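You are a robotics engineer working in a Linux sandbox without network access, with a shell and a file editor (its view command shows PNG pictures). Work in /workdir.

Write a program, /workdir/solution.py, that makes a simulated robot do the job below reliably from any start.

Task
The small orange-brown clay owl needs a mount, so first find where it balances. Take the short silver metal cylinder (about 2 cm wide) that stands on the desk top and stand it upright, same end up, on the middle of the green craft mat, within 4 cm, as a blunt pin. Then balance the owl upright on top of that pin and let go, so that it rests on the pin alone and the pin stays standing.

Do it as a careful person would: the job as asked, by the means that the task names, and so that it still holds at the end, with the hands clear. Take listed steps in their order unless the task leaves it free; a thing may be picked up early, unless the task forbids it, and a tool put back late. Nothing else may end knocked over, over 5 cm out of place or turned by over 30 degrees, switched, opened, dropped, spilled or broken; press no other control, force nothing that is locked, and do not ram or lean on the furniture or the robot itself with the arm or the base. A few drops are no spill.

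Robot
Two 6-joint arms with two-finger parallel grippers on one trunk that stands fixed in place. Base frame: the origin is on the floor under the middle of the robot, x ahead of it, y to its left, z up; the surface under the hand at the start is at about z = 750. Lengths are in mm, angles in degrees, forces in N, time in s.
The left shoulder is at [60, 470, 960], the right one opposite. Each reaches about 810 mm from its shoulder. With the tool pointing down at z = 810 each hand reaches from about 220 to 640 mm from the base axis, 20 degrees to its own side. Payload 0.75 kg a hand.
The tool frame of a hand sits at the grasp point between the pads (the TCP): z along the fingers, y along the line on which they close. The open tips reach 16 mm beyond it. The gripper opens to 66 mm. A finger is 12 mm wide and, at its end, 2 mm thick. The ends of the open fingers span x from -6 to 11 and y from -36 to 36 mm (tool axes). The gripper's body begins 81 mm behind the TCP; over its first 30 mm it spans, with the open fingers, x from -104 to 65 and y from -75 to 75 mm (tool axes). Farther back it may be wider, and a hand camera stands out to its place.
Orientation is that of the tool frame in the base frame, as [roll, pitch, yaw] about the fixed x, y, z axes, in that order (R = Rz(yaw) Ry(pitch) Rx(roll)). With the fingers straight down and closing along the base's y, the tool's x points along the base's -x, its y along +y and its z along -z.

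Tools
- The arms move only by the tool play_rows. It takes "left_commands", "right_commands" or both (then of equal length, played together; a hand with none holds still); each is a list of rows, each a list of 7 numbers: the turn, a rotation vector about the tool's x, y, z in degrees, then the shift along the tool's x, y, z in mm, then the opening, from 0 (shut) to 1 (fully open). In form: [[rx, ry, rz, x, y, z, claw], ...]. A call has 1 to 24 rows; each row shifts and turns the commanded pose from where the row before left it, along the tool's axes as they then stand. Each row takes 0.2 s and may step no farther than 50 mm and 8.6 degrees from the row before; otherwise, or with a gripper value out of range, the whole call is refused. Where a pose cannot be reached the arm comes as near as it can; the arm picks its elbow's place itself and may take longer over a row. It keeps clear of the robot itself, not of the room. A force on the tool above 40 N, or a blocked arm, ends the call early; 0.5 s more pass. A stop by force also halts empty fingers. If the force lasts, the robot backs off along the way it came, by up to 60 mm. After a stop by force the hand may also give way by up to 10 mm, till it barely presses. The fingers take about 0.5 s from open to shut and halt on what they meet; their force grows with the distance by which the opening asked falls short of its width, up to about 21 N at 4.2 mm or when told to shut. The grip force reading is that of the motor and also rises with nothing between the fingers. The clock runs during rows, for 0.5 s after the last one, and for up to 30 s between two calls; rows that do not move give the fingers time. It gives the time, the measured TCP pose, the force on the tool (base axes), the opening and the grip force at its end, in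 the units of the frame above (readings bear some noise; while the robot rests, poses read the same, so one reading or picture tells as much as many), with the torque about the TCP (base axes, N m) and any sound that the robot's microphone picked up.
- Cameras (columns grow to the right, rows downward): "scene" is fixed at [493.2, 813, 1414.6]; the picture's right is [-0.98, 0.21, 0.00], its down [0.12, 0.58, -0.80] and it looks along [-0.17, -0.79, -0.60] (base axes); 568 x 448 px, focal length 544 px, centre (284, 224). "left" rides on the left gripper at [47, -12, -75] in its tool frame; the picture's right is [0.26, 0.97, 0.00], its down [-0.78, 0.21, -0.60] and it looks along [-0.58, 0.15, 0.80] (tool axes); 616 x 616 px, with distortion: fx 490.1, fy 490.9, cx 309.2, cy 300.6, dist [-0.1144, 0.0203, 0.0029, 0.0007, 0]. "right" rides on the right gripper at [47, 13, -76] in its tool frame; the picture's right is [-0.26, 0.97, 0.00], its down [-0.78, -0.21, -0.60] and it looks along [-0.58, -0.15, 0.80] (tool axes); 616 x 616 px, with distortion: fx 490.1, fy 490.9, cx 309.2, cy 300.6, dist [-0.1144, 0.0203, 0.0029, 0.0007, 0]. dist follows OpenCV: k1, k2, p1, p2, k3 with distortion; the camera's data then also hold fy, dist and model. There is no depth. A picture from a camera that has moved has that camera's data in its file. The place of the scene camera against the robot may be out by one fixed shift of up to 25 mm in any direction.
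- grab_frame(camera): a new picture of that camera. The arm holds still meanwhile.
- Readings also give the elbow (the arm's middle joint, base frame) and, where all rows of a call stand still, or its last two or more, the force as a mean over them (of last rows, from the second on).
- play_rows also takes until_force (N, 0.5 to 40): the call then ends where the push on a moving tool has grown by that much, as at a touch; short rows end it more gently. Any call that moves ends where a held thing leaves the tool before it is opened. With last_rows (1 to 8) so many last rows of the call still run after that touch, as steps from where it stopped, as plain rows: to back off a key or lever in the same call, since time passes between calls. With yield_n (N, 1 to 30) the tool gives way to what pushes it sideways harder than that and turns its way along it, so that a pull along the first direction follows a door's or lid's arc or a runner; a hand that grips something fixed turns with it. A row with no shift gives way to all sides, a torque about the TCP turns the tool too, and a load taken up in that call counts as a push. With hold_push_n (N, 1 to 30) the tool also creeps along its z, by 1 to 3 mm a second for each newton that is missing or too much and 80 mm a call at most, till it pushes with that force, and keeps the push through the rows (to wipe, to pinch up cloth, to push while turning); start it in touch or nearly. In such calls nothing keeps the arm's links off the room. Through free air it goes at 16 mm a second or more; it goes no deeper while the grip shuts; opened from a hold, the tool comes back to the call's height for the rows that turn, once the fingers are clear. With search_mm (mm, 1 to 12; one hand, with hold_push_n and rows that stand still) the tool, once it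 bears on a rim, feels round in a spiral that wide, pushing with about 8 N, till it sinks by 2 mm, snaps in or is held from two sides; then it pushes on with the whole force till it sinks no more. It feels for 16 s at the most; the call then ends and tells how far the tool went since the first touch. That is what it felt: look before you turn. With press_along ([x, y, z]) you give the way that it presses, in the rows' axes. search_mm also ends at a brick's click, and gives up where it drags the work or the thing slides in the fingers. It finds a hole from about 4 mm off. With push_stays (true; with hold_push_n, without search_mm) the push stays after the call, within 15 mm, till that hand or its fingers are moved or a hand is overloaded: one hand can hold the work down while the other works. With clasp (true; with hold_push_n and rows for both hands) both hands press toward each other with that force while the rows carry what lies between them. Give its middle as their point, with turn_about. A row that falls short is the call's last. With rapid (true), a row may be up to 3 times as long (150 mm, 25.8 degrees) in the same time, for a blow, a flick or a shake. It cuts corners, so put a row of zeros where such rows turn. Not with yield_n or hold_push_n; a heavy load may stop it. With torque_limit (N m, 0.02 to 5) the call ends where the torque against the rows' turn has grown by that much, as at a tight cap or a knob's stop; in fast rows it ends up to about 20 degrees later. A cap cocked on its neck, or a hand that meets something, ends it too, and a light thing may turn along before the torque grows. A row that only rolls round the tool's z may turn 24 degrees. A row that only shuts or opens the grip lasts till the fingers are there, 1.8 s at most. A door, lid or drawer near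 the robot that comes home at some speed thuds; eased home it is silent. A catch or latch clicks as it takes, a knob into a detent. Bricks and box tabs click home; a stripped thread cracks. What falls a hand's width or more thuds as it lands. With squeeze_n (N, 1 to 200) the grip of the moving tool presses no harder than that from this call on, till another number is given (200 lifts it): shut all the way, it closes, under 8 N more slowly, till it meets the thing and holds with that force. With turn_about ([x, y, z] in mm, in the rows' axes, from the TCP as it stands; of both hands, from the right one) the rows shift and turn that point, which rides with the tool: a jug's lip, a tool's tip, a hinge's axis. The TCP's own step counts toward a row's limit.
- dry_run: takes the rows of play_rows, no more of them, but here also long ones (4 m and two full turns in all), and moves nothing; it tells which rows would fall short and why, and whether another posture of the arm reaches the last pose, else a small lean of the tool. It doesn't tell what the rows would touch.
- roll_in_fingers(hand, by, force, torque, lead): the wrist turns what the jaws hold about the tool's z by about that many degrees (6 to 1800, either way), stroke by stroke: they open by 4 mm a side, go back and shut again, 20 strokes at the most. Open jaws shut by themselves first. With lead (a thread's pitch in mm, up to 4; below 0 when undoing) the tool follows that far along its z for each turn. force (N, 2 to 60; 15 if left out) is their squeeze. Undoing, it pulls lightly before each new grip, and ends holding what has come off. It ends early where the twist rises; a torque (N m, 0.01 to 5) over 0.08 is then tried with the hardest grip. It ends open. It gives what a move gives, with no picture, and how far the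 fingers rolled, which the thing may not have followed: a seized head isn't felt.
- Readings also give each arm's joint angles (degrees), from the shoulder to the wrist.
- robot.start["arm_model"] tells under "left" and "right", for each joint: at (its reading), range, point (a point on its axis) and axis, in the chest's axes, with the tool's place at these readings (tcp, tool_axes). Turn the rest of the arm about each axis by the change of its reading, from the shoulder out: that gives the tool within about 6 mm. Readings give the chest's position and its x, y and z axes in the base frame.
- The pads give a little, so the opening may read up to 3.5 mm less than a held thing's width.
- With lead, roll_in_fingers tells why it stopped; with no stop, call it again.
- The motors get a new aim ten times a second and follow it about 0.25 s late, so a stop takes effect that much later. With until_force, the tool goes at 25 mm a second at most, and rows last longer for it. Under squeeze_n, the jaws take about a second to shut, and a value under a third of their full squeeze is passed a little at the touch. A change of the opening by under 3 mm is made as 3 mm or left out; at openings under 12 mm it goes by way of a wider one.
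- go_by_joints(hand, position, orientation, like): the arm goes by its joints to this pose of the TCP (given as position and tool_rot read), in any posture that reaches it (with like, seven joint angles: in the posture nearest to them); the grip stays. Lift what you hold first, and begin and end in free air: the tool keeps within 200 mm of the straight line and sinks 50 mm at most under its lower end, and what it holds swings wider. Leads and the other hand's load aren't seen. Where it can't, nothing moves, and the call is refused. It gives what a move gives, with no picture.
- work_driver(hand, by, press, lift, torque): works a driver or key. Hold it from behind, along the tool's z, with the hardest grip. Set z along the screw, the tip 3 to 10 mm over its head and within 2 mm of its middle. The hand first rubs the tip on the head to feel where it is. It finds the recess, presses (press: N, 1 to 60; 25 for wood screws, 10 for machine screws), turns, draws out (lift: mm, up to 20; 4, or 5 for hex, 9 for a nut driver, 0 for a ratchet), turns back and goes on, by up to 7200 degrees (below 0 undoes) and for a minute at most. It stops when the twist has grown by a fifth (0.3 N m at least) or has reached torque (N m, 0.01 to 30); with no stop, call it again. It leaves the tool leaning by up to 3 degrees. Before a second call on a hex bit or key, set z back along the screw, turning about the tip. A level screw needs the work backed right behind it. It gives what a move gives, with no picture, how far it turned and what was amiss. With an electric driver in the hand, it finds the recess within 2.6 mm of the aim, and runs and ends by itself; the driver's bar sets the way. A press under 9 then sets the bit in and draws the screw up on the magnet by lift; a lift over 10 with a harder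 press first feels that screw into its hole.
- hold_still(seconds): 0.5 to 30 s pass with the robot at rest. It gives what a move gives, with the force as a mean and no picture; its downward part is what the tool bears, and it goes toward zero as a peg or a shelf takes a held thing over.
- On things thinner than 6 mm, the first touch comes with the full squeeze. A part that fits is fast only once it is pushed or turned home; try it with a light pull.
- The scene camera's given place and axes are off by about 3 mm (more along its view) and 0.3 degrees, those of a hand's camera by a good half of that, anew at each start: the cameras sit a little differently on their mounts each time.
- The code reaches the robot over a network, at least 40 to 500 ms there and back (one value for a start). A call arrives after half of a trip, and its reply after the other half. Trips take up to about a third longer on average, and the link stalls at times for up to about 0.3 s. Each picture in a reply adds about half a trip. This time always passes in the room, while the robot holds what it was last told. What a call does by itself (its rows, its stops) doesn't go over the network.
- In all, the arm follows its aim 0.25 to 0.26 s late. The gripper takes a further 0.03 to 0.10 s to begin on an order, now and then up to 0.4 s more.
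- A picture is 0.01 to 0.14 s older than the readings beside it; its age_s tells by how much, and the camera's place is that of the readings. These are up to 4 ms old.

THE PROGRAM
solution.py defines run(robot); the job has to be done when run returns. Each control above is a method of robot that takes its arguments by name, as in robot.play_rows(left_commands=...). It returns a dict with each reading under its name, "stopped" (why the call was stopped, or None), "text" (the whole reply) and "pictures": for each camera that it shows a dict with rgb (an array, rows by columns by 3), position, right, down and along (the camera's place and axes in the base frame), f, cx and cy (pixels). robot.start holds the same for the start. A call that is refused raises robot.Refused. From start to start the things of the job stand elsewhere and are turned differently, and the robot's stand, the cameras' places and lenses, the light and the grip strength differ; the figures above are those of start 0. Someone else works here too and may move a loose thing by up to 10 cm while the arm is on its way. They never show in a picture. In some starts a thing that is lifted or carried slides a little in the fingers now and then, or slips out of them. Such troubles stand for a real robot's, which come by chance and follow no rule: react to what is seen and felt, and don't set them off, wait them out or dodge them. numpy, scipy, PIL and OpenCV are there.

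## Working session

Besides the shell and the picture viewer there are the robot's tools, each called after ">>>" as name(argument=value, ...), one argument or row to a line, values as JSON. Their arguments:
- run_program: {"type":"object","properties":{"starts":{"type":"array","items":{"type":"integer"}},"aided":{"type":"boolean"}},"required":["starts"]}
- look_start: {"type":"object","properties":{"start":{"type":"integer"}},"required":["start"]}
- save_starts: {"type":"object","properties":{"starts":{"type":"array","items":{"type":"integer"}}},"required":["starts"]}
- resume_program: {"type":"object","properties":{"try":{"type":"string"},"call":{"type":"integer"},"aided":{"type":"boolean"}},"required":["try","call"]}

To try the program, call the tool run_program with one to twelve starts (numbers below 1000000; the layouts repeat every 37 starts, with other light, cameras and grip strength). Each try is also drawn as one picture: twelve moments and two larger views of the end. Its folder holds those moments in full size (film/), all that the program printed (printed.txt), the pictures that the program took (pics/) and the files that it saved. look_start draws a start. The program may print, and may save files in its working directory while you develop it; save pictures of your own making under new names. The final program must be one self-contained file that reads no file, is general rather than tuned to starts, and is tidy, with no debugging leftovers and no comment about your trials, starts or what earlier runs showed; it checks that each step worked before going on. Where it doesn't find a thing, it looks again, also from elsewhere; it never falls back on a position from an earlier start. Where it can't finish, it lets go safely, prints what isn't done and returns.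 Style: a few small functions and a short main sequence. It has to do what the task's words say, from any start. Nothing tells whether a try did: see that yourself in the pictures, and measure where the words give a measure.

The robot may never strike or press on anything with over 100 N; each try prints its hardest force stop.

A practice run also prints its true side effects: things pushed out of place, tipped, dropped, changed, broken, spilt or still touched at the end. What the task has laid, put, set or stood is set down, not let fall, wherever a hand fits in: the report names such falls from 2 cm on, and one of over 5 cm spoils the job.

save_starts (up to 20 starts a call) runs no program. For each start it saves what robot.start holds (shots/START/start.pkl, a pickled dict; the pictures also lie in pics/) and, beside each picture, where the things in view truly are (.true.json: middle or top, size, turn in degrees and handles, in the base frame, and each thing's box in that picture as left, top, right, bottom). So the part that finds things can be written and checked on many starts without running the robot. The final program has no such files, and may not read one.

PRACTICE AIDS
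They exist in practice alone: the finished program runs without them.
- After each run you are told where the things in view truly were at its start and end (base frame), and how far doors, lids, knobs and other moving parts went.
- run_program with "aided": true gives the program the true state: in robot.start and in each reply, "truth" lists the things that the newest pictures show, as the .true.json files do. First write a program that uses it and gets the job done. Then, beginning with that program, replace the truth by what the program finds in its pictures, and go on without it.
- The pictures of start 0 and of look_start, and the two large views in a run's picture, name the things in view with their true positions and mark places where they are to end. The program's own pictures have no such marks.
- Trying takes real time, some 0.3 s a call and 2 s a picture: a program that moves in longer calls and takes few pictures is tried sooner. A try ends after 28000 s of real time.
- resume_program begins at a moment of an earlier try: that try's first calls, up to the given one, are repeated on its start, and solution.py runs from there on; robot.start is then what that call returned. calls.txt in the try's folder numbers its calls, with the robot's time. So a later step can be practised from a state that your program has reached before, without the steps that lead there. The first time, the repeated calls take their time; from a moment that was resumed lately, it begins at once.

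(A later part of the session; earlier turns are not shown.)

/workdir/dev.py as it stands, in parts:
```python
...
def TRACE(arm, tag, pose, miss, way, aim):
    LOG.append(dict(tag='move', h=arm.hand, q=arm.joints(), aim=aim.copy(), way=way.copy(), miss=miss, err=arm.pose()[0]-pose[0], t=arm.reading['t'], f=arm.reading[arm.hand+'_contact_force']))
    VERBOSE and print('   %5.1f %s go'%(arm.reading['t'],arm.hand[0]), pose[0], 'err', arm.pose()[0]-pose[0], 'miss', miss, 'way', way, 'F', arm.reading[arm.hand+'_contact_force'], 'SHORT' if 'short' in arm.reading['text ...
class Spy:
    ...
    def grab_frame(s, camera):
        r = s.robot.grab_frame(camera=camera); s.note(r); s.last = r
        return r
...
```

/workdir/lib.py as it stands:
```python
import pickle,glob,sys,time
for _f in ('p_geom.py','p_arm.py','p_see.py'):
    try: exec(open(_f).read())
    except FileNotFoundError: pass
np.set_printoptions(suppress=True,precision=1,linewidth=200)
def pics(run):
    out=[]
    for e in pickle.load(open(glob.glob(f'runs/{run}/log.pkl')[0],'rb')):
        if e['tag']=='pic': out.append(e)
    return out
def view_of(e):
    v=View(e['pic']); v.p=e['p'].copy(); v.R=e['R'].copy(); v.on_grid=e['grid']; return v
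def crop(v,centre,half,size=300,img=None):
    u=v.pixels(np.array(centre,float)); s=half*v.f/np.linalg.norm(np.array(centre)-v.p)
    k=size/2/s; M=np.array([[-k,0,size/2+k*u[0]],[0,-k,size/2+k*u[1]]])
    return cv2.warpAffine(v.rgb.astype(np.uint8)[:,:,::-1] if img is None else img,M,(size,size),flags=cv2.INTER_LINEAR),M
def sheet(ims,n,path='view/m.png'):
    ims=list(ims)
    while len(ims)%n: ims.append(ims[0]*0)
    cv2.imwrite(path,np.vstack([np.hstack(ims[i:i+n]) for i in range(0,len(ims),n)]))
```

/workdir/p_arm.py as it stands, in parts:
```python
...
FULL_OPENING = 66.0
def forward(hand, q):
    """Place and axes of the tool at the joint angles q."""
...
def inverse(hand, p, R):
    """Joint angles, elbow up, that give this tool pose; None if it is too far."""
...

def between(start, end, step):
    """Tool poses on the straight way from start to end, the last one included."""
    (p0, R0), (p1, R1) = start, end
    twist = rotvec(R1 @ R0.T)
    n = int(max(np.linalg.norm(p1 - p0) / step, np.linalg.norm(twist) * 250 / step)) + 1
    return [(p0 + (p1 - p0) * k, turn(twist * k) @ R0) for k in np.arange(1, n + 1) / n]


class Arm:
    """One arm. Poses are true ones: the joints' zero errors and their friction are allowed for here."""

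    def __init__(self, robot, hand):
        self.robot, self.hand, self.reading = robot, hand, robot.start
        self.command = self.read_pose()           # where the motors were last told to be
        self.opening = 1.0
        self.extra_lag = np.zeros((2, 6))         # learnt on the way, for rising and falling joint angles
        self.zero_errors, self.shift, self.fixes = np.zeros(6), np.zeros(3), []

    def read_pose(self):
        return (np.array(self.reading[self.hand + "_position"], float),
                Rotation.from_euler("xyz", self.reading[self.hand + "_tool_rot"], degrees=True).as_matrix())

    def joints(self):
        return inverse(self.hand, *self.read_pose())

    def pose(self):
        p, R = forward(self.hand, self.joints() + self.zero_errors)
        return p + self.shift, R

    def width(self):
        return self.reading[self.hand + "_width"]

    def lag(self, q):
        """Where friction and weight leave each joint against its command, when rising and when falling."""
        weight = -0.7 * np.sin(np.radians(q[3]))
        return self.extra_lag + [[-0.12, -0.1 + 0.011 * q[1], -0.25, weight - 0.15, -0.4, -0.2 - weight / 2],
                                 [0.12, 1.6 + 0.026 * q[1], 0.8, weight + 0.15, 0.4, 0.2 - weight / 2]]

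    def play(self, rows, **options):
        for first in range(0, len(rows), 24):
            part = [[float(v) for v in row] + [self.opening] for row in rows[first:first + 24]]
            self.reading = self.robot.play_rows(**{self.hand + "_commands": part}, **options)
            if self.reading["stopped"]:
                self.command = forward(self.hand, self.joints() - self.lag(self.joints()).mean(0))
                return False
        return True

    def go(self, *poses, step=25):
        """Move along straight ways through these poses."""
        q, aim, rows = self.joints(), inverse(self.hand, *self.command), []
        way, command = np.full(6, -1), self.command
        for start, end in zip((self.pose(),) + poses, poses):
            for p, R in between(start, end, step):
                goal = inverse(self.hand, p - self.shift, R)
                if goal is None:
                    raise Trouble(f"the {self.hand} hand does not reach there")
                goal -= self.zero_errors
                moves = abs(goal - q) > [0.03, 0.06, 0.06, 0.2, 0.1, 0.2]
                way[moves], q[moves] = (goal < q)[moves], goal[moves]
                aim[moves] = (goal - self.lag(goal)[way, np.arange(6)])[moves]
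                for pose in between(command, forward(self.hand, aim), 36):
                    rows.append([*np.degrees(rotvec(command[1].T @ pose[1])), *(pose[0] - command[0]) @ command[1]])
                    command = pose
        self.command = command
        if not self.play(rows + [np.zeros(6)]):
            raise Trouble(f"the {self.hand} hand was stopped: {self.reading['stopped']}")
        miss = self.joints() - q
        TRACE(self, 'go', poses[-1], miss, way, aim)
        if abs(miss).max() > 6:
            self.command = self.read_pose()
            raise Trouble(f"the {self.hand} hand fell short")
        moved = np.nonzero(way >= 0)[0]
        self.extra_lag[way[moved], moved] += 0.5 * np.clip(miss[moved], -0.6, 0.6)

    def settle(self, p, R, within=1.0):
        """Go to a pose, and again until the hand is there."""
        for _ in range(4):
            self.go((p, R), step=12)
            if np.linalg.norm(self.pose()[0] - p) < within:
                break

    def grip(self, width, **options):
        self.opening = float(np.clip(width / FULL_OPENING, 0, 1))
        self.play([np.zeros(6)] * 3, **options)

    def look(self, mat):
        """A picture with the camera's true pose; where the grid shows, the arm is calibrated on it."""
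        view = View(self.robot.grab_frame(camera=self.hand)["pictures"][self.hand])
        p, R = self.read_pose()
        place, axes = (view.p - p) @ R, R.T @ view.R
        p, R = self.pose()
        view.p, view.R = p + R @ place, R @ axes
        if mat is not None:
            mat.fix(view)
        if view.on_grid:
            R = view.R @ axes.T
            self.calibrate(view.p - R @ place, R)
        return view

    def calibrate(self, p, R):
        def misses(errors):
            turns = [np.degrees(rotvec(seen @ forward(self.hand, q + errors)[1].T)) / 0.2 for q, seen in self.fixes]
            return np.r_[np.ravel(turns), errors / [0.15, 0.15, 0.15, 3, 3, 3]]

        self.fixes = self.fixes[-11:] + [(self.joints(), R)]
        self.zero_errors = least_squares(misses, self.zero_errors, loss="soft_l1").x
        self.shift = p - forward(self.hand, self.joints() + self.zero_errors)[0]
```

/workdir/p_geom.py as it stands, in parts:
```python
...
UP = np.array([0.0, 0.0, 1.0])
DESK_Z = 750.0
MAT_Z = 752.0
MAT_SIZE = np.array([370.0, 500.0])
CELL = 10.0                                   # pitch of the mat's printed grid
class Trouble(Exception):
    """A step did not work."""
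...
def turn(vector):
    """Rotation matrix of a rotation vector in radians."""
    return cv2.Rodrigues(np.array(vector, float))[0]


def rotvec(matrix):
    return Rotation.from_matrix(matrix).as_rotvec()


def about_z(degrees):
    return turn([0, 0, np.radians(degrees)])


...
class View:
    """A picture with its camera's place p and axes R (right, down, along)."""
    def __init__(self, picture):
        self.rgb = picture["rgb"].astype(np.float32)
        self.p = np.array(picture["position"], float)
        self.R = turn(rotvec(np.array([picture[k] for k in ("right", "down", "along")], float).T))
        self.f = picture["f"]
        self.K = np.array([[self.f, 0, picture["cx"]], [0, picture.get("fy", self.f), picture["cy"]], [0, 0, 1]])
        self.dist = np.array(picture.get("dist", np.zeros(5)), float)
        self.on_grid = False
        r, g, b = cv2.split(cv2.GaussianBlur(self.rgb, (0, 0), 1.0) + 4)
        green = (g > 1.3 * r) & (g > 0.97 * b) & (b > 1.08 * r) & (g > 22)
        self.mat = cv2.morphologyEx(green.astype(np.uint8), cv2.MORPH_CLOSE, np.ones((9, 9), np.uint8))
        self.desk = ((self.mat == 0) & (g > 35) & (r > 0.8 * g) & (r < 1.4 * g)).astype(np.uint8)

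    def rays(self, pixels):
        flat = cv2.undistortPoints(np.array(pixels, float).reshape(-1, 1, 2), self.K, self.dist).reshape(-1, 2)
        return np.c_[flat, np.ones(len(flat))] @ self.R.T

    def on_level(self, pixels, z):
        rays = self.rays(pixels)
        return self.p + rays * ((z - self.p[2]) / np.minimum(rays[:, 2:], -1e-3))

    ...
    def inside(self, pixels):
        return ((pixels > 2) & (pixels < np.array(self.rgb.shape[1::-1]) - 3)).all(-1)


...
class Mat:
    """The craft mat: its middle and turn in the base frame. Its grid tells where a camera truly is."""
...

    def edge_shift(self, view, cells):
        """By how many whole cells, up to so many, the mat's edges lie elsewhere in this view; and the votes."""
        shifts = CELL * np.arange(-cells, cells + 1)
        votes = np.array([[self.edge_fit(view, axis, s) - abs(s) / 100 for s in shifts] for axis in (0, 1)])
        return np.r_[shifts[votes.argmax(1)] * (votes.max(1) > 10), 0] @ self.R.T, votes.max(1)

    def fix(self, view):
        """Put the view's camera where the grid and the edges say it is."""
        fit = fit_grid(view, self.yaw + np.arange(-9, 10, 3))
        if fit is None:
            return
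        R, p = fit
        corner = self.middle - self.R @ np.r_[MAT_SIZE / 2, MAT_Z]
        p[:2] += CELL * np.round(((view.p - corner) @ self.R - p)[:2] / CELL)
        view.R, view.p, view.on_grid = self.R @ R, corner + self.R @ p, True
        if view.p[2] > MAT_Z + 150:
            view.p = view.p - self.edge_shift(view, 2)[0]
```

View /workdir/view/m.png

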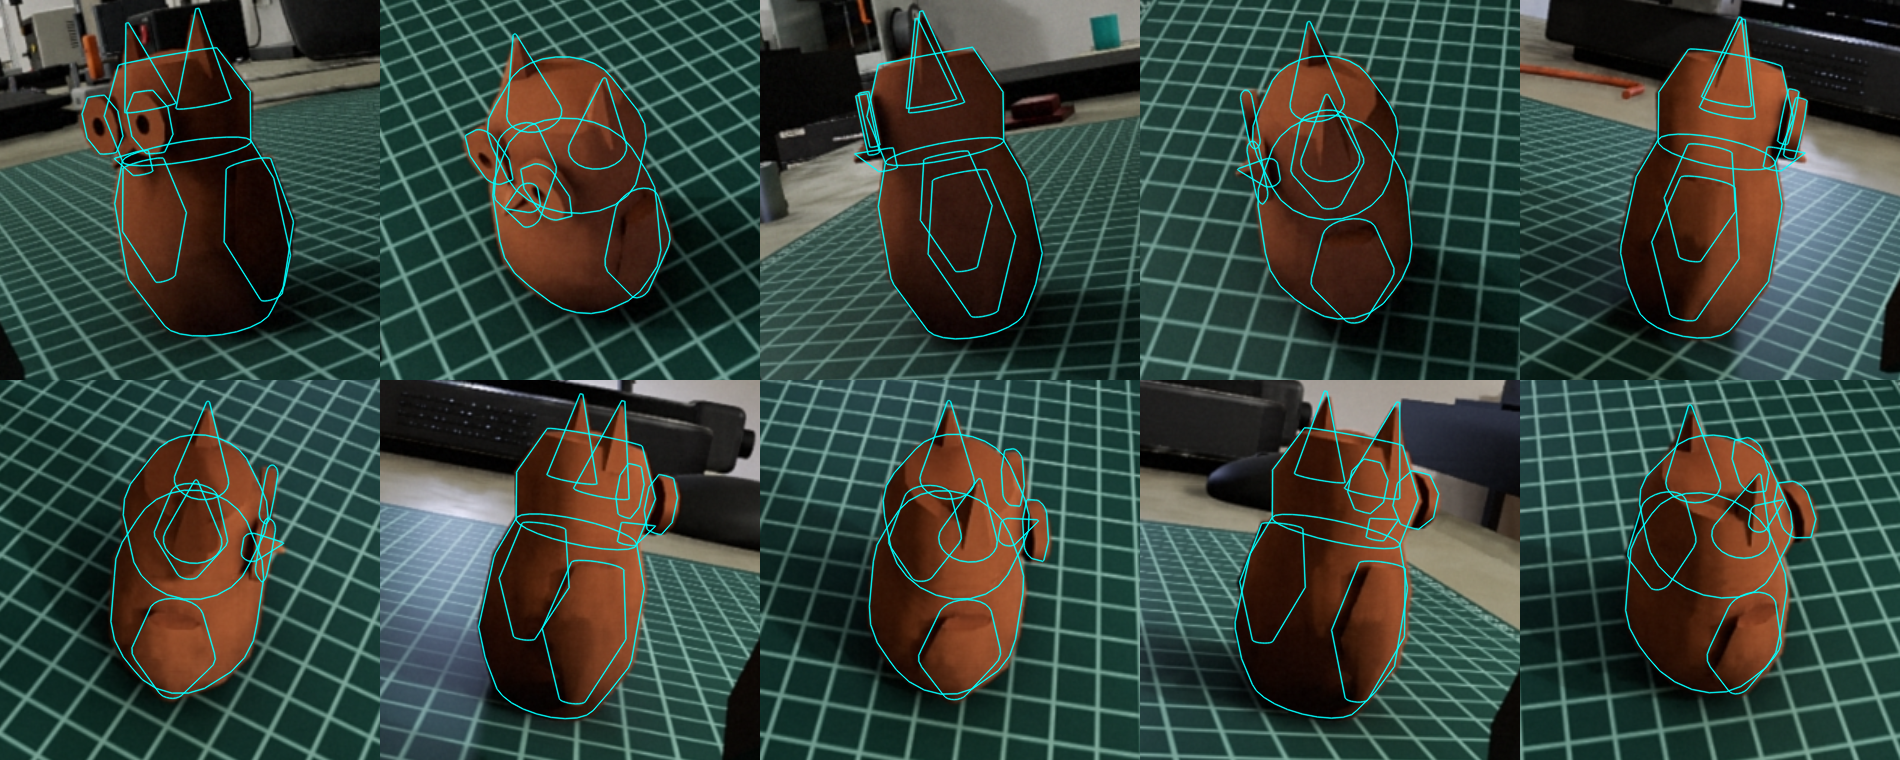

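```bash
cd /workdir && cat > layouts.py <<'E'
import json,glob,numpy as np
def layout(s):
    T={}
    for f in glob.glob(f'shots/{s%37}/pics/*.true.json'):
        for t in json.load(open(f))['things']: T[t['name'].split()[-1]]=t
    return T
if __name__=='__main__':
    for s in range(37):
        T=layout(s); m=np.array(T['mat']['centre'][:2]); row=[s,*m]
        for k in('coupler','owl'):
            row+=list(T[k]['centre'][:2]) if k in T else [np.nan]*2
        row+=[T['owl']['yaw']]
        for sh in([60,470],[60,-470]):
            row+=[np.linalg.norm(np.array(row[i:i+2])-sh) for i in(1,3,5)]
        print('%2d mat %3d %4d pin %3.0f %4.0f owl %3.0f %4.0f yaw %4d | L %3.0f %3.0f %3.0f | R %3.0f %3.0f %3.0f'%tuple(row))
E
python3 layouts.py; python3 - <<'E'
import pickle
s=pickle.load(open('/workdir/shots/0/start.pkl','rb'))
print([ (j['range']) for j in s['arm_model']['left']['joints']] if 'joints' in s['arm_model']['left'] else s['arm_model']['left'])
print(list(s.keys()))
E
```

```text
 0 mat 545  122 pin 258  193 owl 309 -136 yaw  101 | L 597 340 655 | R 765 692 417
 1 mat 595  -28 pin 308  151 owl 327 -147 yaw -112 | L 731 404 672 | R 694 669 419
 2 mat 545   22 pin 265   97 owl 250 -233 yaw -133 | L 660 426 728 | R 691 603 304
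 3 mat 495   22 pin 225  208 owl 255 -159 yaw  148 | L 624 310 659 | R 657 698 367
 4 mat 545   22 pin 303  169 owl 332 -144 yaw  110 | L 660 387 672 | R 691 684 425
 5 mat 495   72 pin 286  226 owl 244 -127 yaw  114 | L 590 333 625 | R 695 732 389
 6 mat 545   72 pin 315  152 owl 292 -146 yaw  -48 | L 627 408 658 | R 727 672 398
 7 mat 545  -28 pin 339   27 owl 306 -200 yaw  -13 | L 695 524 714 | R 656 570 365
 8 mat 595   22 pin 376  156 owl 340 -165 yaw  131 | L 698 445 694 | R 727 701 414
 9 mat 595   72 pin 303  187 owl 373 -127 yaw  -40 | L 667 373 674 | R 762 700 464
10 mat 545   22 pin 251   31 owl 327 -146 yaw  -78 | L 660 479 671 | R 691 536 420
11 mat 595   22 pin 341  106 owl 347 -149 yaw  -68 | L 698 460 682 | R 727 641 431
12 mat 545   22 pin 243   86 owl 278  -75 yaw   23 | L 660 425 587 | R 691 585 451
13 mat 545   22 pin 285  147 owl 268   35 yaw  169 | L 660 394 482 | R 691 657 546
14 mat 545  -78 pin 253   48 owl 316 -273 yaw  179 | L 732 464 786 | R 624 553 323
15 mat 495  -28 pin 253   86 owl 235  -35 yaw   51 | L 661 430 534 | R 620 589 469
16 mat 545   22 pin 288  168 owl 268 -142 yaw    9 | L 660 378 646 | R 691 678 388
17 mat 495   22 pin 227   93 owl 213 -145 yaw -141 | L 624 412 634 | R 657 587 359
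18 mat 545  -78 pin 247   86 owl 320 -329 yaw -171 | L 732 427 840 | R 624 587 296
19 mat 545   72 pin 304  175 owl 293 -160 yaw -157 | L 627 383 672 | R 727 690 388
20 mat 495  122 pin 227  159 owl 230 -108 yaw  144 | L 557 353 602 | R 735 651 400
21 mat 595  -78 pin 327  -18 owl 383 -241 yaw  164 | L 766 556 781 | R 663 525 396
22 mat 495   72 pin 271   57 owl 257  -21 yaw  -69 | L 590 464 529 | R 695 568 490
23 mat 595   72 pin 352  236 owl 342 -165 yaw  -96 | L 667 374 695 | R 762 764 415
24 mat 595  -28 pin 394   69 owl 341 -262 yaw -122 | L 731 522 784 | R 694 634 350
25 mat 595  -28 pin 374   93 owl 317 -183 yaw  152 | L 731 491 702 | R 694 645 385
26 mat 545  -28 pin 311  132 owl 331   -6 yaw  -80 | L 695 421 548 | R 656 652 537
27 mat 595   72 pin 348  146 owl 376  -64 yaw  -89 | L 667 433 620 | R 762 680 514
28 mat 545  -78 pin 297  108 owl 272 -181 yaw  -42 | L 732 433 685 | R 624 625 358
29 mat 545   22 pin 316  170 owl 272 -230 yaw    2 | L 660 394 731 | R 691 689 320
30 mat 545   22 pin 248  142 owl 300  -48 yaw  -45 | L 660 378 571 | R 691 640 485
31 mat 545   22 pin 255  199 owl 263 -195 yaw -105 | L 660 334 695 | R 691 697 342
32 mat 545  -28 pin 311   64 owl 252 -135 yaw -158 | L 695 477 635 | R 656 590 386
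33 mat 545   22 pin 306   66 owl 299   12 yaw  -63 | L 660 473 517 | R 691 590 538
34 mat 495   72 pin 215   63 owl 238  -30 yaw   75 | L 590 436 531 | R 695 555 475
35 mat 495   72 pin 263  100 owl 277  -85 yaw  149 | L 590 422 596 | R 695 605 442
36 mat 545  -78 pin 238   63 owl 257 -167 yaw -124 | L 732 444 667 | R 624 562 361
{'at': [25.66, -5.07, 0.0, 90.76, -0.02, 94.89, 25.52], 'range': [[-175.0, 175.0], [-104.0, 70.0], [0.0, 0.0], [2.0, 178.0], [-175.0, 175.0], [-105.0, 126.0], [-175.0, 175.0]], 'point': [[60.0, 470.0, -48.0], [60.0, 470.0, 0.0], [60.0, 470.0, 0.0], [89.6, 455.8, 304.1], [269.4, 369.4, 319.1], [359.2, 326.2, 326.6], [358.3, 326.7, 221.9]], 'axis': [[0.0, 0.0, -1.0], [0.4331, 0.9014, 0.0], [0.0, 0.0, 0.0], [0.4331, 0.9014, 0.0], [-0.8988, 0.4319, -0.0751], [0.4331, 0.9014, 0.0004], [0.009, -0.0048, 0.9999]], 'slides': [False, False, False, False, False, False, False], 'tcp': [357.5, 327.2, 126.9], 'tool_axes': [[-1.0, 0.0016, 0.0082], [0.0016, 1.0, 0.0047], [-0.0082, 0.0048, -1.0]]}
['stopped', 'text', 't', 'left_position', 'left_tool_rot', 'left_contact_force', 'left_wrist_torque', 'left_width', 'left_finger_force', 'left_joint angles', 'left_elbow', 'right_position', 'right_tool_rot', 'right_contact_force', 'right_wrist_torque', 'right_width', 'right_finger_force', 'right_joint angles', 'right_elbow', 'chest position', 'chest axes', 'pictures', 'arm_model']
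```

```bash
cd /workdir && python3 - <<'E'
from lib import *
from layouts import layout
ims=[]
for s in(2,5,9,14):
    d=glob.glob(f'runs/005_start{s}/*'); 
    if s==2: print(d)
    L=pickle.load(open(f'runs/005_start{s}/log.pkl','rb'))
    if s==2: print(len(L),[ (e.get('tag'),list(e.keys())) for e in L[:3]] if isinstance(L[0],dict) else type(L[0]))
E
sed -n 1,40p tab.py | head -40; cat runs/009_start4/calls.txt | head -30
```

```text
['runs/005_start2/film', 'runs/005_start2/calls.txt', 'runs/005_start2/solution.py', 'runs/005_start2/printed.txt', 'runs/005_start2/pics', 'runs/005_start2/log.pkl', 'runs/005_start2/film.png']
33 [('truth', ['tag', 'T']), ('jump', ['tag', 'h', 'cmd', 'r']), ('pic', ['tag', 'h', 'r', 'pic', 'g'])]
import json,pickle,glob,os
for s in sorted(int(x) for x in os.listdir('shots')):
    t=json.load(open(f'shots/{s}/pics/000_scene.true.json'))
    d=pickle.load(open(f'shots/{s}/start.pkl','rb'))
    out=[]
    for th in t['things']:
        if 'size' in th:
            out.append(f"{th['name'].split()[-1]} {[int(v) for v in th['centre']]} {int(th['yaw'])}" + (f" {[int(v) for v in th['size']]}" if th['name'] in('clay owl','shaft coupler') else '') + ('' if 'box' in th else '!'))
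    print(s,' | '.join(out), 'L',[int(v) for v in d['left_position']],'R',[int(v) for v in d['right_position']], 'cam',d['pictures']['scene']['position'])
1 0.1 s grab_frame
2 0.5 s grab_frame
3 3.9 s play_rows
4 9.2 s play_rows
5 9.3 s grab_frame
6 11.3 s play_rows
7 12.4 s play_rows
8 13.6 s play_rows
9 14.6 s play_rows
10 14.8 s grab_frame
11 16.4 s play_rows
12 17.5 s play_rows
13 18.5 s play_rows
14 19.6 s play_rows
15 19.8 s grab_frame
16 23.4 s play_rows
17 23.6 s grab_frame
18 25.0 s play_rows
19 25.2 s grab_frame
20 28.5 s play_rows
```

```bash
cd /workdir && python3 - <<'E'
from lib import *
import json
rows=[]
for s in range(40):
    st=pickle.load(open(f'shots/{s}/start.pkl','rb'))
    for cam in('left','right','scene'):
        T={t['name'].split()[-1]:t for t in json.load(open(f'shots/{s}/pics/000_{cam}.true.json'))['things']}
        v=View(st['pictures'][cam]); r,g,b=cv2.split(cv2.GaussianBlur(v.rgb,(0,0),0.8)+3)
        if 'owl' in T and 'box' in T['owl']:
            l,t,rr,bb=T['owl']['box']; cx,cy=(l+rr)//2,(t+bb)//2; w=max(2,(rr-l)//5)
            sl=np.s_[max(cy-w,0):cy+w,max(cx-w,0):cx+w]
            d=v.desk>0; 
            mm=v.mat>0
            print(s,cam[0],'owl rg %.2f gb %.2f r %3.0f'%(np.median((r/g)[sl]),np.median((g/b)[sl]),np.median(r[sl])),'desk rg %.2f gb %.2f g %3.0f'%(np.median((r/g)[d]),np.median((g/b)[d]),np.median(g[d])),'| n>1.45,1.6,1.8:',[int(((r>k*g)&(g>1.15*b)).sum()) for k in(1.45,1.6,1.8)], (rr-l)*(bb-t)) if cam!='scene' or s%4==0 else None
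E
```

```text
0 r owl rg 1.95 gb 1.80 r 175 desk rg 1.08 gb 1.29 g 106 | n>1.45,1.6,1.8: [6968, 5034, 4340] 4410
0 s owl rg 2.08 gb 2.01 r 111 desk rg 1.03 gb 1.11 g  88 | n>1.45,1.6,1.8: [2383, 1158, 698] 558
1 r owl rg 1.93 gb 1.78 r 134 desk rg 1.02 gb 1.25 g 101 | n>1.45,1.6,1.8: [6161, 4845, 4346] 4402
3 r owl rg 1.19 gb 1.29 r  51 desk rg 1.06 gb 1.24 g  96 | n>1.45,1.6,1.8: [2401, 2161, 1869] 1917
4 r owl rg 1.89 gb 1.63 r 169 desk rg 1.03 gb 1.18 g 106 | n>1.45,1.6,1.8: [9584, 4050, 3332] 3100
4 s owl rg 2.20 gb 1.98 r  92 desk rg 1.05 gb 1.11 g 101 | n>1.45,1.6,1.8: [6838, 1965, 1140] 672
6 r owl rg 1.93 gb 1.74 r 124 desk rg 1.03 gb 1.22 g  84 | n>1.45,1.6,1.8: [6637, 4648, 3688] 3599
7 r owl rg 1.92 gb 1.60 r 104 desk rg 1.01 gb 1.20 g 114 | n>1.45,1.6,1.8: [3401, 3047, 2570] 3564
8 r owl rg 1.91 gb 1.76 r 164 desk rg 1.04 gb 1.24 g 124 | n>1.45,1.6,1.8: [6083, 5627, 4961] 5740
8 s owl rg 2.43 gb 2.61 r  66 desk rg 1.06 gb 1.18 g 117 | n>1.45,1.6,1.8: [14894, 3222, 1709] 690
9 r owl rg 2.03 gb 1.71 r 173 desk rg 1.10 gb 1.22 g 124 | n>1.45,1.6,1.8: [8043, 7219, 6325] 7134
10 r owl rg 1.93 gb 1.70 r 148 desk rg 1.03 gb 1.22 g  97 | n>1.45,1.6,1.8: [7759, 4597, 3429] 3024
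11 r owl rg 2.23 gb 1.96 r 168 desk rg 1.22 gb 1.39 g 108 | n>1.45,1.6,1.8: [19024, 16700, 8417] 3660
12 s owl rg 2.09 gb 1.93 r 123 desk rg 1.08 gb 1.11 g  84 | n>1.45,1.6,1.8: [9058, 2112, 1244] 900
13 r owl rg 2.06 gb 1.79 r 136 desk rg 1.08 gb 1.27 g  99 | n>1.45,1.6,1.8: [7184, 4753, 2828] 3920
14 r owl rg 2.60 gb 1.66 r  39 desk rg 1.01 gb 1.13 g 106 | n>1.45,1.6,1.8: [2872, 2537, 2151] 1904
16 r owl rg 1.91 gb 1.72 r 140 desk rg 1.02 gb 1.23 g 104 | n>1.45,1.6,1.8: [4521, 4189, 3750] 4864
16 s owl rg 2.23 gb 2.31 r  83 desk rg 1.03 gb 1.15 g  96 | n>1.45,1.6,1.8: [5148, 1858, 1182] 620
18 r owl rg 1.98 gb 1.88 r 111 desk rg 1.00 gb 1.21 g  98 | n>1.45,1.6,1.8: [5776, 5221, 4689] 4480
19 r owl rg 1.91 gb 1.81 r 158 desk rg 1.03 gb 1.29 g 112 | n>1.45,1.6,1.8: [5406, 5010, 4490] 6052
20 s owl rg 2.03 gb 1.99 r 112 desk rg 1.04 gb 1.12 g  56 | n>1.45,1.6,1.8: [1120, 933, 647] 735
22 r owl rg 1.98 gb 1.82 r 137 desk rg 1.04 gb 1.28 g  92 | n>1.45,1.6,1.8: [3607, 3199, 2750] 3172
23 r owl rg 2.05 gb 1.75 r 148 desk rg 1.10 gb 1.23 g 112 | n>1.45,1.6,1.8: [13243, 9948, 5362] 3599
24 r owl rg 1.86 gb 1.73 r 162 desk rg 1.03 gb 1.24 g 112 | n>1.45,1.6,1.8: [5696, 5177, 4571] 4745
24 s owl rg 2.13 gb 2.16 r  85 desk rg 1.01 gb 1.14 g 102 | n>1.45,1.6,1.8: [8948, 5372, 4535] 665
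25 r owl rg 1.83 gb 1.70 r 166 desk rg 1.00 gb 1.22 g 124 | n>1.45,1.6,1.8: [7896, 4305, 3031] 3618
26 r owl rg 1.86 gb 1.70 r 165 desk rg 1.00 gb 1.22 g 118 | n>1.45,1.6,1.8: [4829, 4535, 4020] 6384
27 r owl rg 1.92 gb 1.73 r 152 desk rg 1.02 gb 1.21 g 115 | n>1.45,1.6,1.8: [7984, 5539, 4961] 5256
28 r owl rg 1.30 gb 1.42 r  45 desk rg 1.04 gb 1.28 g 110 | n>1.45,1.6,1.8: [1707, 1491, 1230] 2464
28 s owl rg 2.25 gb 2.44 r  69 desk rg 1.01 gb 1.14 g 105 | n>1.45,1.6,1.8: [4956, 1638, 1034] 588
29 r owl rg 1.83 gb 1.72 r 168 desk rg 1.00 gb 1.23 g 101 | n>1.45,1.6,1.8: [7779, 4437, 3647] 4032
30 r owl rg 2.11 gb 1.62 r  51 desk rg 1.07 gb 1.23 g 114 | n>1.45,1.6,1.8: [2005, 1742, 1439] 2484
31 r owl rg 1.90 gb 1.69 r 143 desk rg 1.03 gb 1.20 g  95 | n>1.45,1.6,1.8: [6827, 4751, 4100] 4140
32 s owl rg 2.00 gb 1.53 r  97 desk rg 0.99 gb 1.05 g 111 | n>1.45,1.6,1.8: [7951, 5151, 4722] 408
33 l owl rg 0.94 gb 1.16 r  46 desk rg 1.01 gb 1.26 g 120 | n>1.45,1.6,1.8: [1160, 893, 722] 329
33 r owl rg 1.85 gb 1.69 r 149 desk rg 1.00 gb 1.22 g 106 | n>1.45,1.6,1.8: [7485, 4650, 3339] 4352
35 r owl rg 0.62 gb 1.10 r  58 desk rg 1.04 gb 1.20 g 101 | n>1.45,1.6,1.8: [2993, 2639, 2213] 795
36 s owl rg 2.21 gb 1.88 r  75 desk rg 1.01 gb 1.13 g 101 | n>1.45,1.6,1.8: [15561, 7318, 5961] 450
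37 r owl rg 2.04 gb 1.74 r 176 desk rg 1.11 gb 1.25 g 100 | n>1.45,1.6,1.8: [7742, 5552, 4701] 4680
38 r owl rg 1.82 gb 1.57 r 180 desk rg 1.01 gb 1.14 g 126 | n>1.45,1.6,1.8: [22288, 5220, 2966] 3024
39 r owl rg 1.06 gb 1.24 r  88 desk rg 1.05 gb 1.24 g  99 | n>1.45,1.6,1.8: [2741, 2398, 2027] 715
```

```bash
cd /workdir && python3 - <<'E'
s=open('p_arm.py').read()
a=s.index('class Arm:')
s=s[:a]+'''class Arm:
    """One arm. Poses are true ones: the joints' zero errors and their friction are allowed for here."""

    def __init__(self, robot, hand):
        self.robot, self.hand, self.reading = robot, hand, robot.start
        self.side = 1 if hand == "left" else -1
        self.command = self.read_pose()           # where the motors were last told to be
        self.opening = 1.0
        self.extra_lag = np.zeros((2, 6))         # learnt on the way, for rising and falling joint angles
        self.zero_errors, self.shift, self.fixes = np.zeros(6), np.zeros(3), []

    def read_pose(self):
        return (np.array(self.reading[self.hand + "_position"], float),
                Rotation.from_euler("xyz", self.reading[self.hand + "_tool_rot"], degrees=True).as_matrix())

    def joints(self):
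        return inverse(self.hand, *self.read_pose())

    def joints_for(self, p, R):
        q = inverse(self.hand, p - self.shift, R)
        if q is None:
            raise Trouble(f"the {self.hand} hand does not reach there")
        return q - self.zero_errors

    def pose(self):
        p, R = forward(self.hand, self.joints() + self.zero_errors)
        return p + self.shift, R

    def width(self):
        return self.reading[self.hand + "_width"]

    def lag(self, q):
        """Where friction and weight leave each joint against its command, when rising and when falling."""
        weight = -0.7 * np.sin(np.radians(q[3]))
        return self.extra_lag + [[-0.12, -0.1 + 0.011 * q[1], -0.25, weight - 0.15, -0.4, -0.2 - weight / 2],
                                 [0.12, 1.6 + 0.026 * q[1], 0.8, weight + 0.15, 0.4, 0.2 - weight / 2]]

    def call(self, control, **arguments):
        try:
            self.reading = getattr(self.robot, control)(**arguments)
        except self.robot.Refused as refusal:
            raise Trouble(f"the {self.hand} hand's move was refused: {refusal}")
        if self.reading["stopped"]:
            self.command = self.read_pose()
            raise Trouble(f"the {self.hand} hand was stopped: {self.reading['stopped']}")

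    def swing(self, p, R):
        """Go to a pose by the joints, through free air."""
        q = self.joints_for(p, R)
        p, R = forward(self.hand, q)
        self.call("go_by_joints", hand=self.hand, position=p.tolist(),
                  orientation=Rotation.from_matrix(R).as_euler("xyz", degrees=True).tolist(),
                  like=np.insert(q * ([-self.side, 1, 1, -self.side, 1, -self.side]), 2, 0).tolist())
        self.command = p, R

    def play(self, commands):
        """Send the motors through these poses, one row each."""
        for first in range(0, len(commands), 24):
            part = [self.command] + commands[first:first + 24]
            rows = {self.hand + "_commands": [
                np.r_[np.degrees(rotvec(R0.T @ R1)), (p1 - p0) @ R0, self.opening].tolist()
                for (p0, R0), (p1, R1) in zip(part, part[1:])]}
            if self.robot.dry_run(**rows).get(self.hand + " hand would fall short"):
                raise Trouble(f"the {self.hand} hand would fall short")
            self.call("play_rows", **rows)
            self.command = part[-1]

    def go(self, *poses, step=20):
        """Move along straight ways through these poses, by so many mm a row."""
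        q, aim, commands = self.joints(), inverse(self.hand, *self.command), [self.command]
        way = np.full(6, -1)
        for pose in path((self.pose(),) + poses, step):
            goal = self.joints_for(*pose)
            moves = abs(goal - q) > [0.03, 0.06, 0.06, 0.2, 0.1, 0.2]
            way[moves], q[moves] = (goal < q)[moves], goal[moves]
            aim[moves] = (goal - self.lag(goal)[way, np.arange(6)])[moves]
            commands += path([commands[-1], forward(self.hand, aim)], 36)
        self.play(commands[1:] + commands[-1:])
        miss, moved = self.joints() - q, np.nonzero(way >= 0)[0]
        TRACE(self, 'go', poses[-1], miss, way, aim)
        self.extra_lag[way[moved], moved] += 0.5 * np.clip(miss[moved], -0.6, 0.6)

    def settle(self, p, R, within=1.2):
        """Go to a pose slowly, and again until the hand is there."""
        for _ in range(4):
            self.go((p, R), step=10)
            if np.linalg.norm(self.pose()[0] - p) < within:
                break

    def grip(self, width, **options):
        self.opening = float(np.clip(width / FULL_OPENING, 0, 1))
        self.call("play_rows", **{self.hand + "_commands": [[0] * 6 + [self.opening]] * 2}, **options)

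    def look(self, mat):
        """A picture with the camera's true pose; where the grid shows, the arm is calibrated on it."""
        view = View(self.robot.grab_frame(camera=self.hand)["pictures"][self.hand])
        p, R = self.read_pose()
        place, axes = (view.p - p) @ R, R.T @ view.R
        p, R = self.pose()
        view.p, view.R = p + R @ place, R @ axes
        if mat.fix(view):
            R = view.R @ axes.T
            self.calibrate(view.p - R @ place, R)
        return view

    def calibrate(self, p, R):
        def misses(errors):
            turns = [np.degrees(rotvec(seen @ forward(self.hand, q + errors)[1].T)) / 0.2 for q, seen in self.fixes]
            return np.r_[np.ravel(turns), errors / [0.6, 0.2, 0.2, 3, 3, 3]]

        self.fixes = self.fixes[-7:] + [(self.joints(), R)]
        self.zero_errors = least_squares(misses, self.zero_errors, loss="soft_l1").x
        self.shift = p - forward(self.hand, self.joints() + self.zero_errors)[0]
'''
a=s.index('def between'); b=s.index('class Arm:')
s=s[:a]+'''def path(poses, step):
    """Tool poses along the straight ways from each of these poses to the next."""
    steps = []
    for (p0, R0), (p1, R1) in zip(poses, poses[1:]):
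        twist = rotvec(R1 @ R0.T)
        n = int(max(np.linalg.norm(p1 - p0), 250 * np.linalg.norm(twist)) / step) + 1
        steps += [(p0 + (p1 - p0) * k, turn(twist * k) @ R0) for k in np.arange(1, n + 1) / n]
    return steps


'''+s[b:]
open('p_arm.py','w').write(s)

s=open('p_geom.py').read()
s=s.replace('''        self.on_grid = False
''','')
s=s.replace('''        """Put the view's camera where the grid and the edges say it is."""''','''        """Put the view's camera where the grid and the edges say it is. Tells whether the grid was found."""''')
s=s.replace('''        if fit is None:
            return
        R, p = fit''','''        if fit is None:
            return False
        R, p = fit''')
s=s.replace('''        view.R, view.p, view.on_grid = self.R @ R, corner + self.R @ p, True
        if view.p[2] > MAT_Z + 150:
            view.p = view.p - self.edge_shift(view, 2)[0]
''','''        view.R, view.p = self.R @ R, corner + self.R @ p
        if view.p[2] > MAT_Z + 150:
            view.p = view.p - self.edge_shift(view)
        return True


def find_mat(views):
    """The mat, roughly: the rectangle of its size with most green and least bare desk in it."""
    cells = np.dstack([*np.meshgrid(np.arange(0, 1100, 5), np.arange(-700, 700, 5)), np.full((280, 220), MAT_Z)])
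    best, size = (0, None), tuple(int(v) for v in MAT_SIZE / 5)
    for yaw in range(-44, 46, 2):
        points, green = cells @ about_z(yaw).T, 0
        for view in views:
            pixels = view.pixels(points).astype(np.float32)
            green += cv2.remap(view.mat - view.desk.astype(np.float32), pixels, None, cv2.INTER_NEAREST)
        green = cv2.blur(green, size, borderType=cv2.BORDER_CONSTANT)
        if green.max() > best[0]:
            best = green.max(), Mat(points[green >= green.max() - 1e-4].mean(0), yaw)
    if best[0] < 0.3:
        raise Trouble("the mat was not found")
    return best[1]
''')
s=s.replace('''    def edge_shift(self, view, cells):
        """By how many whole cells, up to so many, the mat's edges lie elsewhere in this view; and the votes."""
        shifts = CELL * np.arange(-cells, cells + 1)''','''    def edge_shift(self, view):
        """By how much, in whole cells, the mat's edges lie elsewhere in this view."""
        shifts = CELL * np.arange(-6, 7)''')
s=s.replace(" @ self.R.T, votes.max(1)"," @ self.R.T")
open('p_geom.py','w').write(s)
E
cat > t_mat.py <<'E'
from lib import *
from layouts import layout
for s in range(40):
    st=pickle.load(open(f'shots/{s}/start.pkl','rb')); T=layout(s); t=time.time()
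    out=[]
    for cams in(['scene'],['scene','left','right']):
        try:
            m=find_mat([View(st['pictures'][c]) for c in cams]); out.append((m.middle[:2]-T['mat']['centre'][:2],m.yaw))
        except Trouble: out.append(None)
    print(s,out,'%.1f'%(time.time()-t))
E
python3 t_mat.py | sed 's/array//g'
```

```text
0 [(([ 10., -12.]), 0), (([2.5, 3. ]), 0)] 0.5
1 [(([10., -2.]), 0), (([10., -2.]), 0)] 0.4
2 [(([-5., -7.]), 0), (([  7.1, -10.5]), -4)] 0.4
3 [(([  0., -12.]), 0), (([ 0., -7.]), 0)] 0.4
4 [(([ -5., -12.]), 0), (([ -5., -12.]), 0)] 0.4
5 [(([15., -7.]), 0), (([15., -7.]), 0)] 0.4
6 [(([ 0., -7.]), 0), (([-7.6, 11.8]), 2)] 0.3
7 [(([-5., -7.]), 0), (([-5., -7.]), 0)] 0.4
8 [(([-5., -7.]), 0), (([-5.,  3.]), 0)] 0.4
9 [(([-10.,  -7.]), 0), (([-5., -7.]), 0)] 0.4
10 [(([ 20., -12.]), 0), (([ 15., -12.]), 0)] 0.4
11 [(([ -5., -12.]), 0), (([-5.4, -1.4]), 2)] 0.4
12 [(([  5., -12.]), 0), (([5., 8.]), 0)] 0.4
13 [(([ -5., -12.]), 0), (([ -5., -12.]), 0)] 0.4
14 [(([ 5., 13.]), 0), (([ 2.6, 12.1]), 2)] 0.3
15 [(([  0., -22.]), 0), (([-3.9,  5.1]), 2)] 0.4
16 [(([  0., -17.]), 0), (([  0., -17.]), 0)] 0.4
17 [(([-15., -12.]), 0), (([-14.1,  -3.8]), -2)] 0.4
18 [(([ 0., 33.]), 0), (([ 3.1, 13.8]), -2)] 0.3
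19 [(([-5.,  8.]), 0), (([-5.,  3.]), 0)] 0.4
20 [(([15., -2.]), 0), (([10., -2.]), 0)] 0.4
21 [(([15., 13.]), 0), (([7.7, 1.9]), -2)] 0.4
22 [(([ -5., -12.]), 0), (([-5., -7.]), 0)] 0.3
23 [(([  5., -12.]), 0), (([ 2.6, -7.8]), -2)] 0.3
24 [(([-15., -12.]), 0), (([-10.,  -2.]), 0)] 0.3
25 [(([ 0., -2.]), 0), (([10., -2.]), 0)] 0.4
26 [(([ 25., -17.]), 0), (([  5., -17.]), 0)] 0.3
27 [(([  0., -12.]), 0), (([ 0., -7.]), 0)] 0.3
28 [(([-10., -17.]), 0), (([-10.,  -7.]), 0)] 0.3
29 [(([  5., -12.]), 0), (([ 5. , -4.5]), 0)] 0.4
30 [(([15., -7.]), 0), (([ 5.8, -8.7]), -2)] 0.3
31 [(([ 0., -7.]), 0), (([-5., -7.]), 0)] 0.3
32 [(([-15.,  13.]), 0), (([-2.5,  8. ]), 0)] 0.3
33 [(([ 0., -7.]), 0), (([0., 3.]), 0)] 0.4
34 [(([-10., -12.]), 0), (([  0., -12.]), 0)] 0.4
35 [(([-5., -2.]), 0), (([10.,  3.]), 0)] 0.3
36 [(([-5.,  3.]), 0), (([-5.,  3.]), 0)] 0.3
37 [(([5., 3.]), 0), (([-5.,  8.]), 0)] 0.4
38 [(([-5., -7.]), 0), (([5., 3.]), 0)] 0.3
39 [(([10., -2.]), 0), (([10., -2.]), 0)] 0.3
```

```bash
cd /workdir && cat > p_see.py <<'E'


# ---------------------------------------------------------------- finding the owl

def circle(n):
    angles = 2 * np.pi * np.arange(n) / n
    return np.c_[np.cos(angles), np.sin(angles), np.zeros(n)]


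def loft(*sections):
    """Corners of a convex body through level ellipses: x, y, z of the middle and the two half axes."""
    return np.vstack([circle(20) * [a, b, 0] + [x, y, z] for x, y, z, a, b in sections])


# The owl's shape about the middle of its foot. It faces -y.
OWL_PAIRS = [loft((16.5, 1, 6, 1.9, 2.7), (16.1, 1, 19.8, 5.5, 8.5), (16.1, 1, 33.4, 3.7, 5.2)),         # wing
             loft(*[(7.4, -13.8, 45.2 + z, a, 1.2) for z, a in ((-5.7, 2.5), (-2.5, 5.8), (2.5, 5.8), (5.7, 2.5))]),  # eye
             loft((8.2, 0, 46, 5.5, 5.5), (10.7, 0, 63.9, 0.3, 0.3))]                                    # ear
OWL_PARTS = [loft((0, 0, 0, 13.2, 11.2), (0, 0, 12, 19.3, 16.4), (0, 0, 27.8, 18.3, 15.7), (0, 0, 36.5, 14.7, 12.4)),
             loft((0, 0, 36.5, 14.7, 12.4), (0, 0, 46.3, 16.3, 14), (0, 0, 55.9, 10.6, 9.6)),
             *OWL_PAIRS, *[part * [-1, 1, 1] for part in OWL_PAIRS]]
OWL_MIDDLE = 28 * UP
DIRECTIONS = circle(72)[:, :2].T


def clay_outlines(view):
    """The outlines of the clay-coloured patches, without what lies on the picture's border."""
    r, g, b = cv2.split(cv2.GaussianBlur(view.rgb, (0, 0), 0.8) + 4)
    cast = np.median(np.r_[(r / g)[view.desk > 0], 1.05])
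    clay = ((r > 1.55 * cast * g) & (r > 1.15 * cast * g * b / np.minimum(g, b)) & (g > 1.05 * b)).astype(np.uint8)
    clay = cv2.morphologyEx(clay, cv2.MORPH_OPEN, np.ones((3, 3), np.uint8))
    outlines = [c[:, 0].astype(float) for c in cv2.findContours(clay, cv2.RETR_EXTERNAL, cv2.CHAIN_APPROX_NONE)[0]]
    return [c[view.inside(c)] for c in outlines if view.inside(c).sum() > 60]


def owl_gaps(view, pixels, foot, R):
    """How far these pixels lie outside the outline of an owl in this pose, in mm."""
    reach = np.array([(view.pixels(foot + part @ R.T) @ DIRECTIONS).max(0) for part in OWL_PARTS])
    gaps = ((pixels @ DIRECTIONS)[:, None] - reach).max(2).min(1) + 0.5
    return gaps * ((foot + R @ OWL_MIDDLE - view.p) @ view.R[:, 2]) / view.f


def fit_owl(sights, foot, R, play):
    """Shift and turn the owl, by about play (mm, radians), onto the outlines in sights: (view, pixels) pairs.
    Gives its foot, its axes and the share of the pixels that fit."""
    def pose(x):
        axes = turn(x[3:]) @ R
        return foot + x[:3] + (R - axes) @ OWL_MIDDLE, axes

    def misses(x):
        return np.r_[np.concatenate([owl_gaps(*sight, *pose(x)) for sight in sights]), x / play]

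    sights = [(view, pixels[::len(pixels) // 150 + 1]) for view, pixels in sights]
    x = np.zeros(6)
    for scale in (3, 1, 0.35):
        fit = least_squares(misses, x, loss="cauchy", f_scale=scale, x_scale=[1] * 3 + [0.05] * 3, ftol=1e-3)
        x = fit.x
    return *pose(x), (abs(fit.fun[:-6]) < 0.8).mean()


def find_owl(view, near=None):
    """The foot and axes of the owl that stands on the desk or the mat, or None."""
    fits = []
    for pixels in clay_outlines(view):
        foot = view.on_level(pixels.mean(0), DESK_Z + OWL_MIDDLE[2])[0] - OWL_MIDDLE
        distance = np.linalg.norm(foot + OWL_MIDDLE - view.p)
        size = np.sqrt(cv2.contourArea(np.float32(pixels))) * distance / view.f
        if 28 < size < 70 and distance < 700 and (near is None or np.linalg.norm(foot - near) < 40):
            fits += [fit_owl([(view, pixels)], foot, about_z(yaw), STANDING) for yaw in range(0, 360, 60)]
    best = max(fits, key=lambda fit: fit[2], default=None)
    return best[:2] if best and best[2] > 0.5 and abs(best[0][2] - DESK_Z) < 12 else None


STANDING = np.array([50, 50, 0.7, 0.002, 0.002, 5])
HELD = np.array([10, 10, 10, 0.1, 0.1, 0.2])


def track_owl(views, foot, R, play=HELD):
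    """The foot and axes of an owl that is known to be about in this pose, or None."""
    sights = []
    for view in views:
        pixels = np.vstack(clay_outlines(view) + [np.zeros((0, 2))])
        pixels = pixels[owl_gaps(view, pixels, foot, R) < 12]
        if len(pixels) > 100:
            sights.append((view, pixels))
    fit = fit_owl(sights, foot, R, play) if sights else None
    return fit[:2] if fit and fit[2] > 0.35 else None
E
sed -i 's/v.on_grid=e\[.grid.\]; //' lib.py
cat > t_owl.py <<'E'
from lib import *
def rep(f,o):
    if f is None: return 'None'
    p,R=f[:2]; c=p+R@[0,0,28.5]
    return f"err {c-o['centre']} yaw {(np.degrees(np.arctan2(R[1,0],R[0,0]))-o['yaw']+180)%360-180:.0f} tilt {np.degrees(np.arccos(R[2,2])):.1f} ({o['tilt']})"
for run in sys.argv[1:]:
    for i,e in enumerate(pics(run)):
        o=e['truth'].get('owl')
        if o is None: continue
        v=view_of(e); t=time.time()
        f=find_owl(v); t1=time.time()-t; t=time.time()
        g=track_owl([v],np.array(o['centre'])-[0,0,28.5]+[3,-3,3],turn([.1,-.1,0])@about_z(o['yaw']+10))
        print(i,e['h'][0],e['grid'],int(e['width']),'| %.1fs'%t1,rep(f,o),'| %.1fs'%(time.time()-t),rep(g,o))
E
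python3 t_owl.py 009_start6 006_start16
```

```text
0 l True 65 | 0.5s None | 0.0s None
1 r True 65 | 0.8s err [-0.3  2.   5.6] yaw 3 tilt 0.0 (0) | 0.1s err [-0.4  2.   5.7] yaw 5 tilt 0.4 (0)
2 r True 65 | 0.4s err [0.8 0.2 0.1] yaw 2 tilt 0.0 (0) | 0.1s err [ 1.  -0.8  0.6] yaw 0 tilt 1.8 (0)
3 r True 65 | 0.4s err [ 0.7 -0.4  0.5] yaw 1 tilt 0.0 (0) | 0.1s err [ 0.8 -0.5  0.5] yaw 1 tilt 0.3 (0)
4 r False 65 | 0.4s err [ 0.9 -0.6  1.1] yaw 0 tilt 0.0 (0) | 0.1s err [ 0.9 -1.   1.2] yaw -0 tilt 1.4 (0)
5 r False 34 | 0.5s None | 0.1s None
6 r True 34 | 0.0s None | 0.1s err [ 0.2 -2.2  0.5] yaw 5 tilt 4.1 (2)
7 r True 34 | 0.0s None | 0.1s err [-1.  -3.1  1.2] yaw -1 tilt 6.4 (0)
8 r True 34 | 0.5s err [ 0.1 -1.3  0.1] yaw -2 tilt 0.7 (0) | 0.1s None
9 r True 65 | 0.5s err [ 0.2 -1.4  0.9] yaw -1 tilt 0.5 (0) | 0.1s err [ 0.2 -1.4  1. ] yaw -1 tilt 0.6 (0)
10 r True 65 | 0.4s err [ 0.5  0.1 -0. ] yaw 2 tilt 0.0 (0) | 0.0s err [ 0.6  0.1 -0. ] yaw 2 tilt 0.8 (0)
11 r True 65 | 0.3s err [ 0.1 -1.3  1.2] yaw -1 tilt 0.0 (0) | 0.1s err [-0.1 -1.9  1.4] yaw -1 tilt 3.3 (0)
12 r True 65 | 0.6s err [ 0.4 -0.4  0.2] yaw 1 tilt 0.0 (0) | 0.1s err [ 0.4 -0.6  0.4] yaw 1 tilt 0.2 (0)
13 r True 65 | 0.4s err [0.2 0.2 0.3] yaw 5 tilt 0.0 (0) | 0.1s err [ 0.3 -0.3  0.4] yaw 5 tilt 4.9 (0)
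14 r True 65 | 0.5s err [ 0.6 -0.6  0.3] yaw -0 tilt 0.0 (0) | 0.1s err [ 0.5 -0.1 -0.2] yaw -0 tilt 1.3 (0)
15 l True 65 | 0.5s err [0.3 0.2 0.7] yaw 2 tilt 0.0 (0) | 0.1s err [0.3 0.2 0.7] yaw 3 tilt 0.6 (0)
16 l True 65 | 0.5s err [0.4 0.1 0.5] yaw 1 tilt 0.0 (0) | 0.1s err [0.4 0.3 0.6] yaw 1 tilt 0.4 (0)
17 l True 65 | 0.4s err [0.4 0.2 0.9] yaw -0 tilt 0.0 (0) | 0.1s err [0.3 0.7 1. ] yaw -1 tilt 2.0 (0)
18 l True 65 | 0.4s err [0.5 0.1 0.4] yaw 0 tilt 0.0 (0) | 0.1s err [0.5 0.2 0.4] yaw 1 tilt 0.7 (0)
19 l True 65 | 0.4s err [ 0.4 -0.1  0.7] yaw 1 tilt 0.0 (0) | 0.0s err [ 0.3 -0.4  0.7] yaw 1 tilt 3.8 (0)
20 l True 65 | 0.4s err [0.6 0.1 0.4] yaw 1 tilt 0.0 (0) | 0.1s err [ 0.4 -0.3 -0.1] yaw 1 tilt 0.8 (0)
0 l True 65 | 0.4s None | 0.0s None
1 r True 65 | 0.5s None | 0.0s None
2 r True 65 | 0.3s err [10.6  0.2  0.3] yaw -3 tilt 0.0 (0) | 0.1s err [10.7  0.7 -0. ] yaw -2 tilt 0.7 (0)
3 r True 65 | 0.4s err [10.1 -0.8  0.8] yaw -2 tilt 0.0 (0) | 0.1s err [10.2 -0.7  0.8] yaw -2 tilt 0.4 (0)
4 r False 65 | 0.4s err [ 9.9 -0.5  0.6] yaw -2 tilt 0.0 (0) | 0.1s err [ 9.8 -0.8  0.8] yaw -2 tilt 0.4 (0)
5 r False 0 | 0.0s None | 0.1s err [ 9.5 -0.  -3. ] yaw -3 tilt 13.1 (0)
6 r False 0 | 0.0s None | 0.1s err [ 9.3  0.7 -4.1] yaw -26 tilt 9.3 (0)
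7 r True 0 | 0.0s None | 0.0s None
```

```bash
cd /workdir && python3 - <<'E'
from lib import *
from layouts import layout
ims=[]
for s in(0,2,5,9,14,20):
    st=pickle.load(open(f'shots/{s}/start.pkl','rb')); v=View(st['pictures']['scene']); im=v.rgb.astype(np.uint8)[:,:,::-1].copy()
    m=np.array(layout(s)['mat']['centre'])
    for sg in(-1,1):
        for dy in(310,400):
            p=np.array([m[0]-235,m[1]+sg*dy,750.]); a,b=v.pixels(np.array([p,p+[0,0,250]]))
            cv2.line(im,tuple(np.int32(a)),tuple(np.int32(b)),(0,255,255) if dy==310 else (255,0,255),1)
    ims.append(im)
sheet(ims,3)
E
```

```text
(no output)
```

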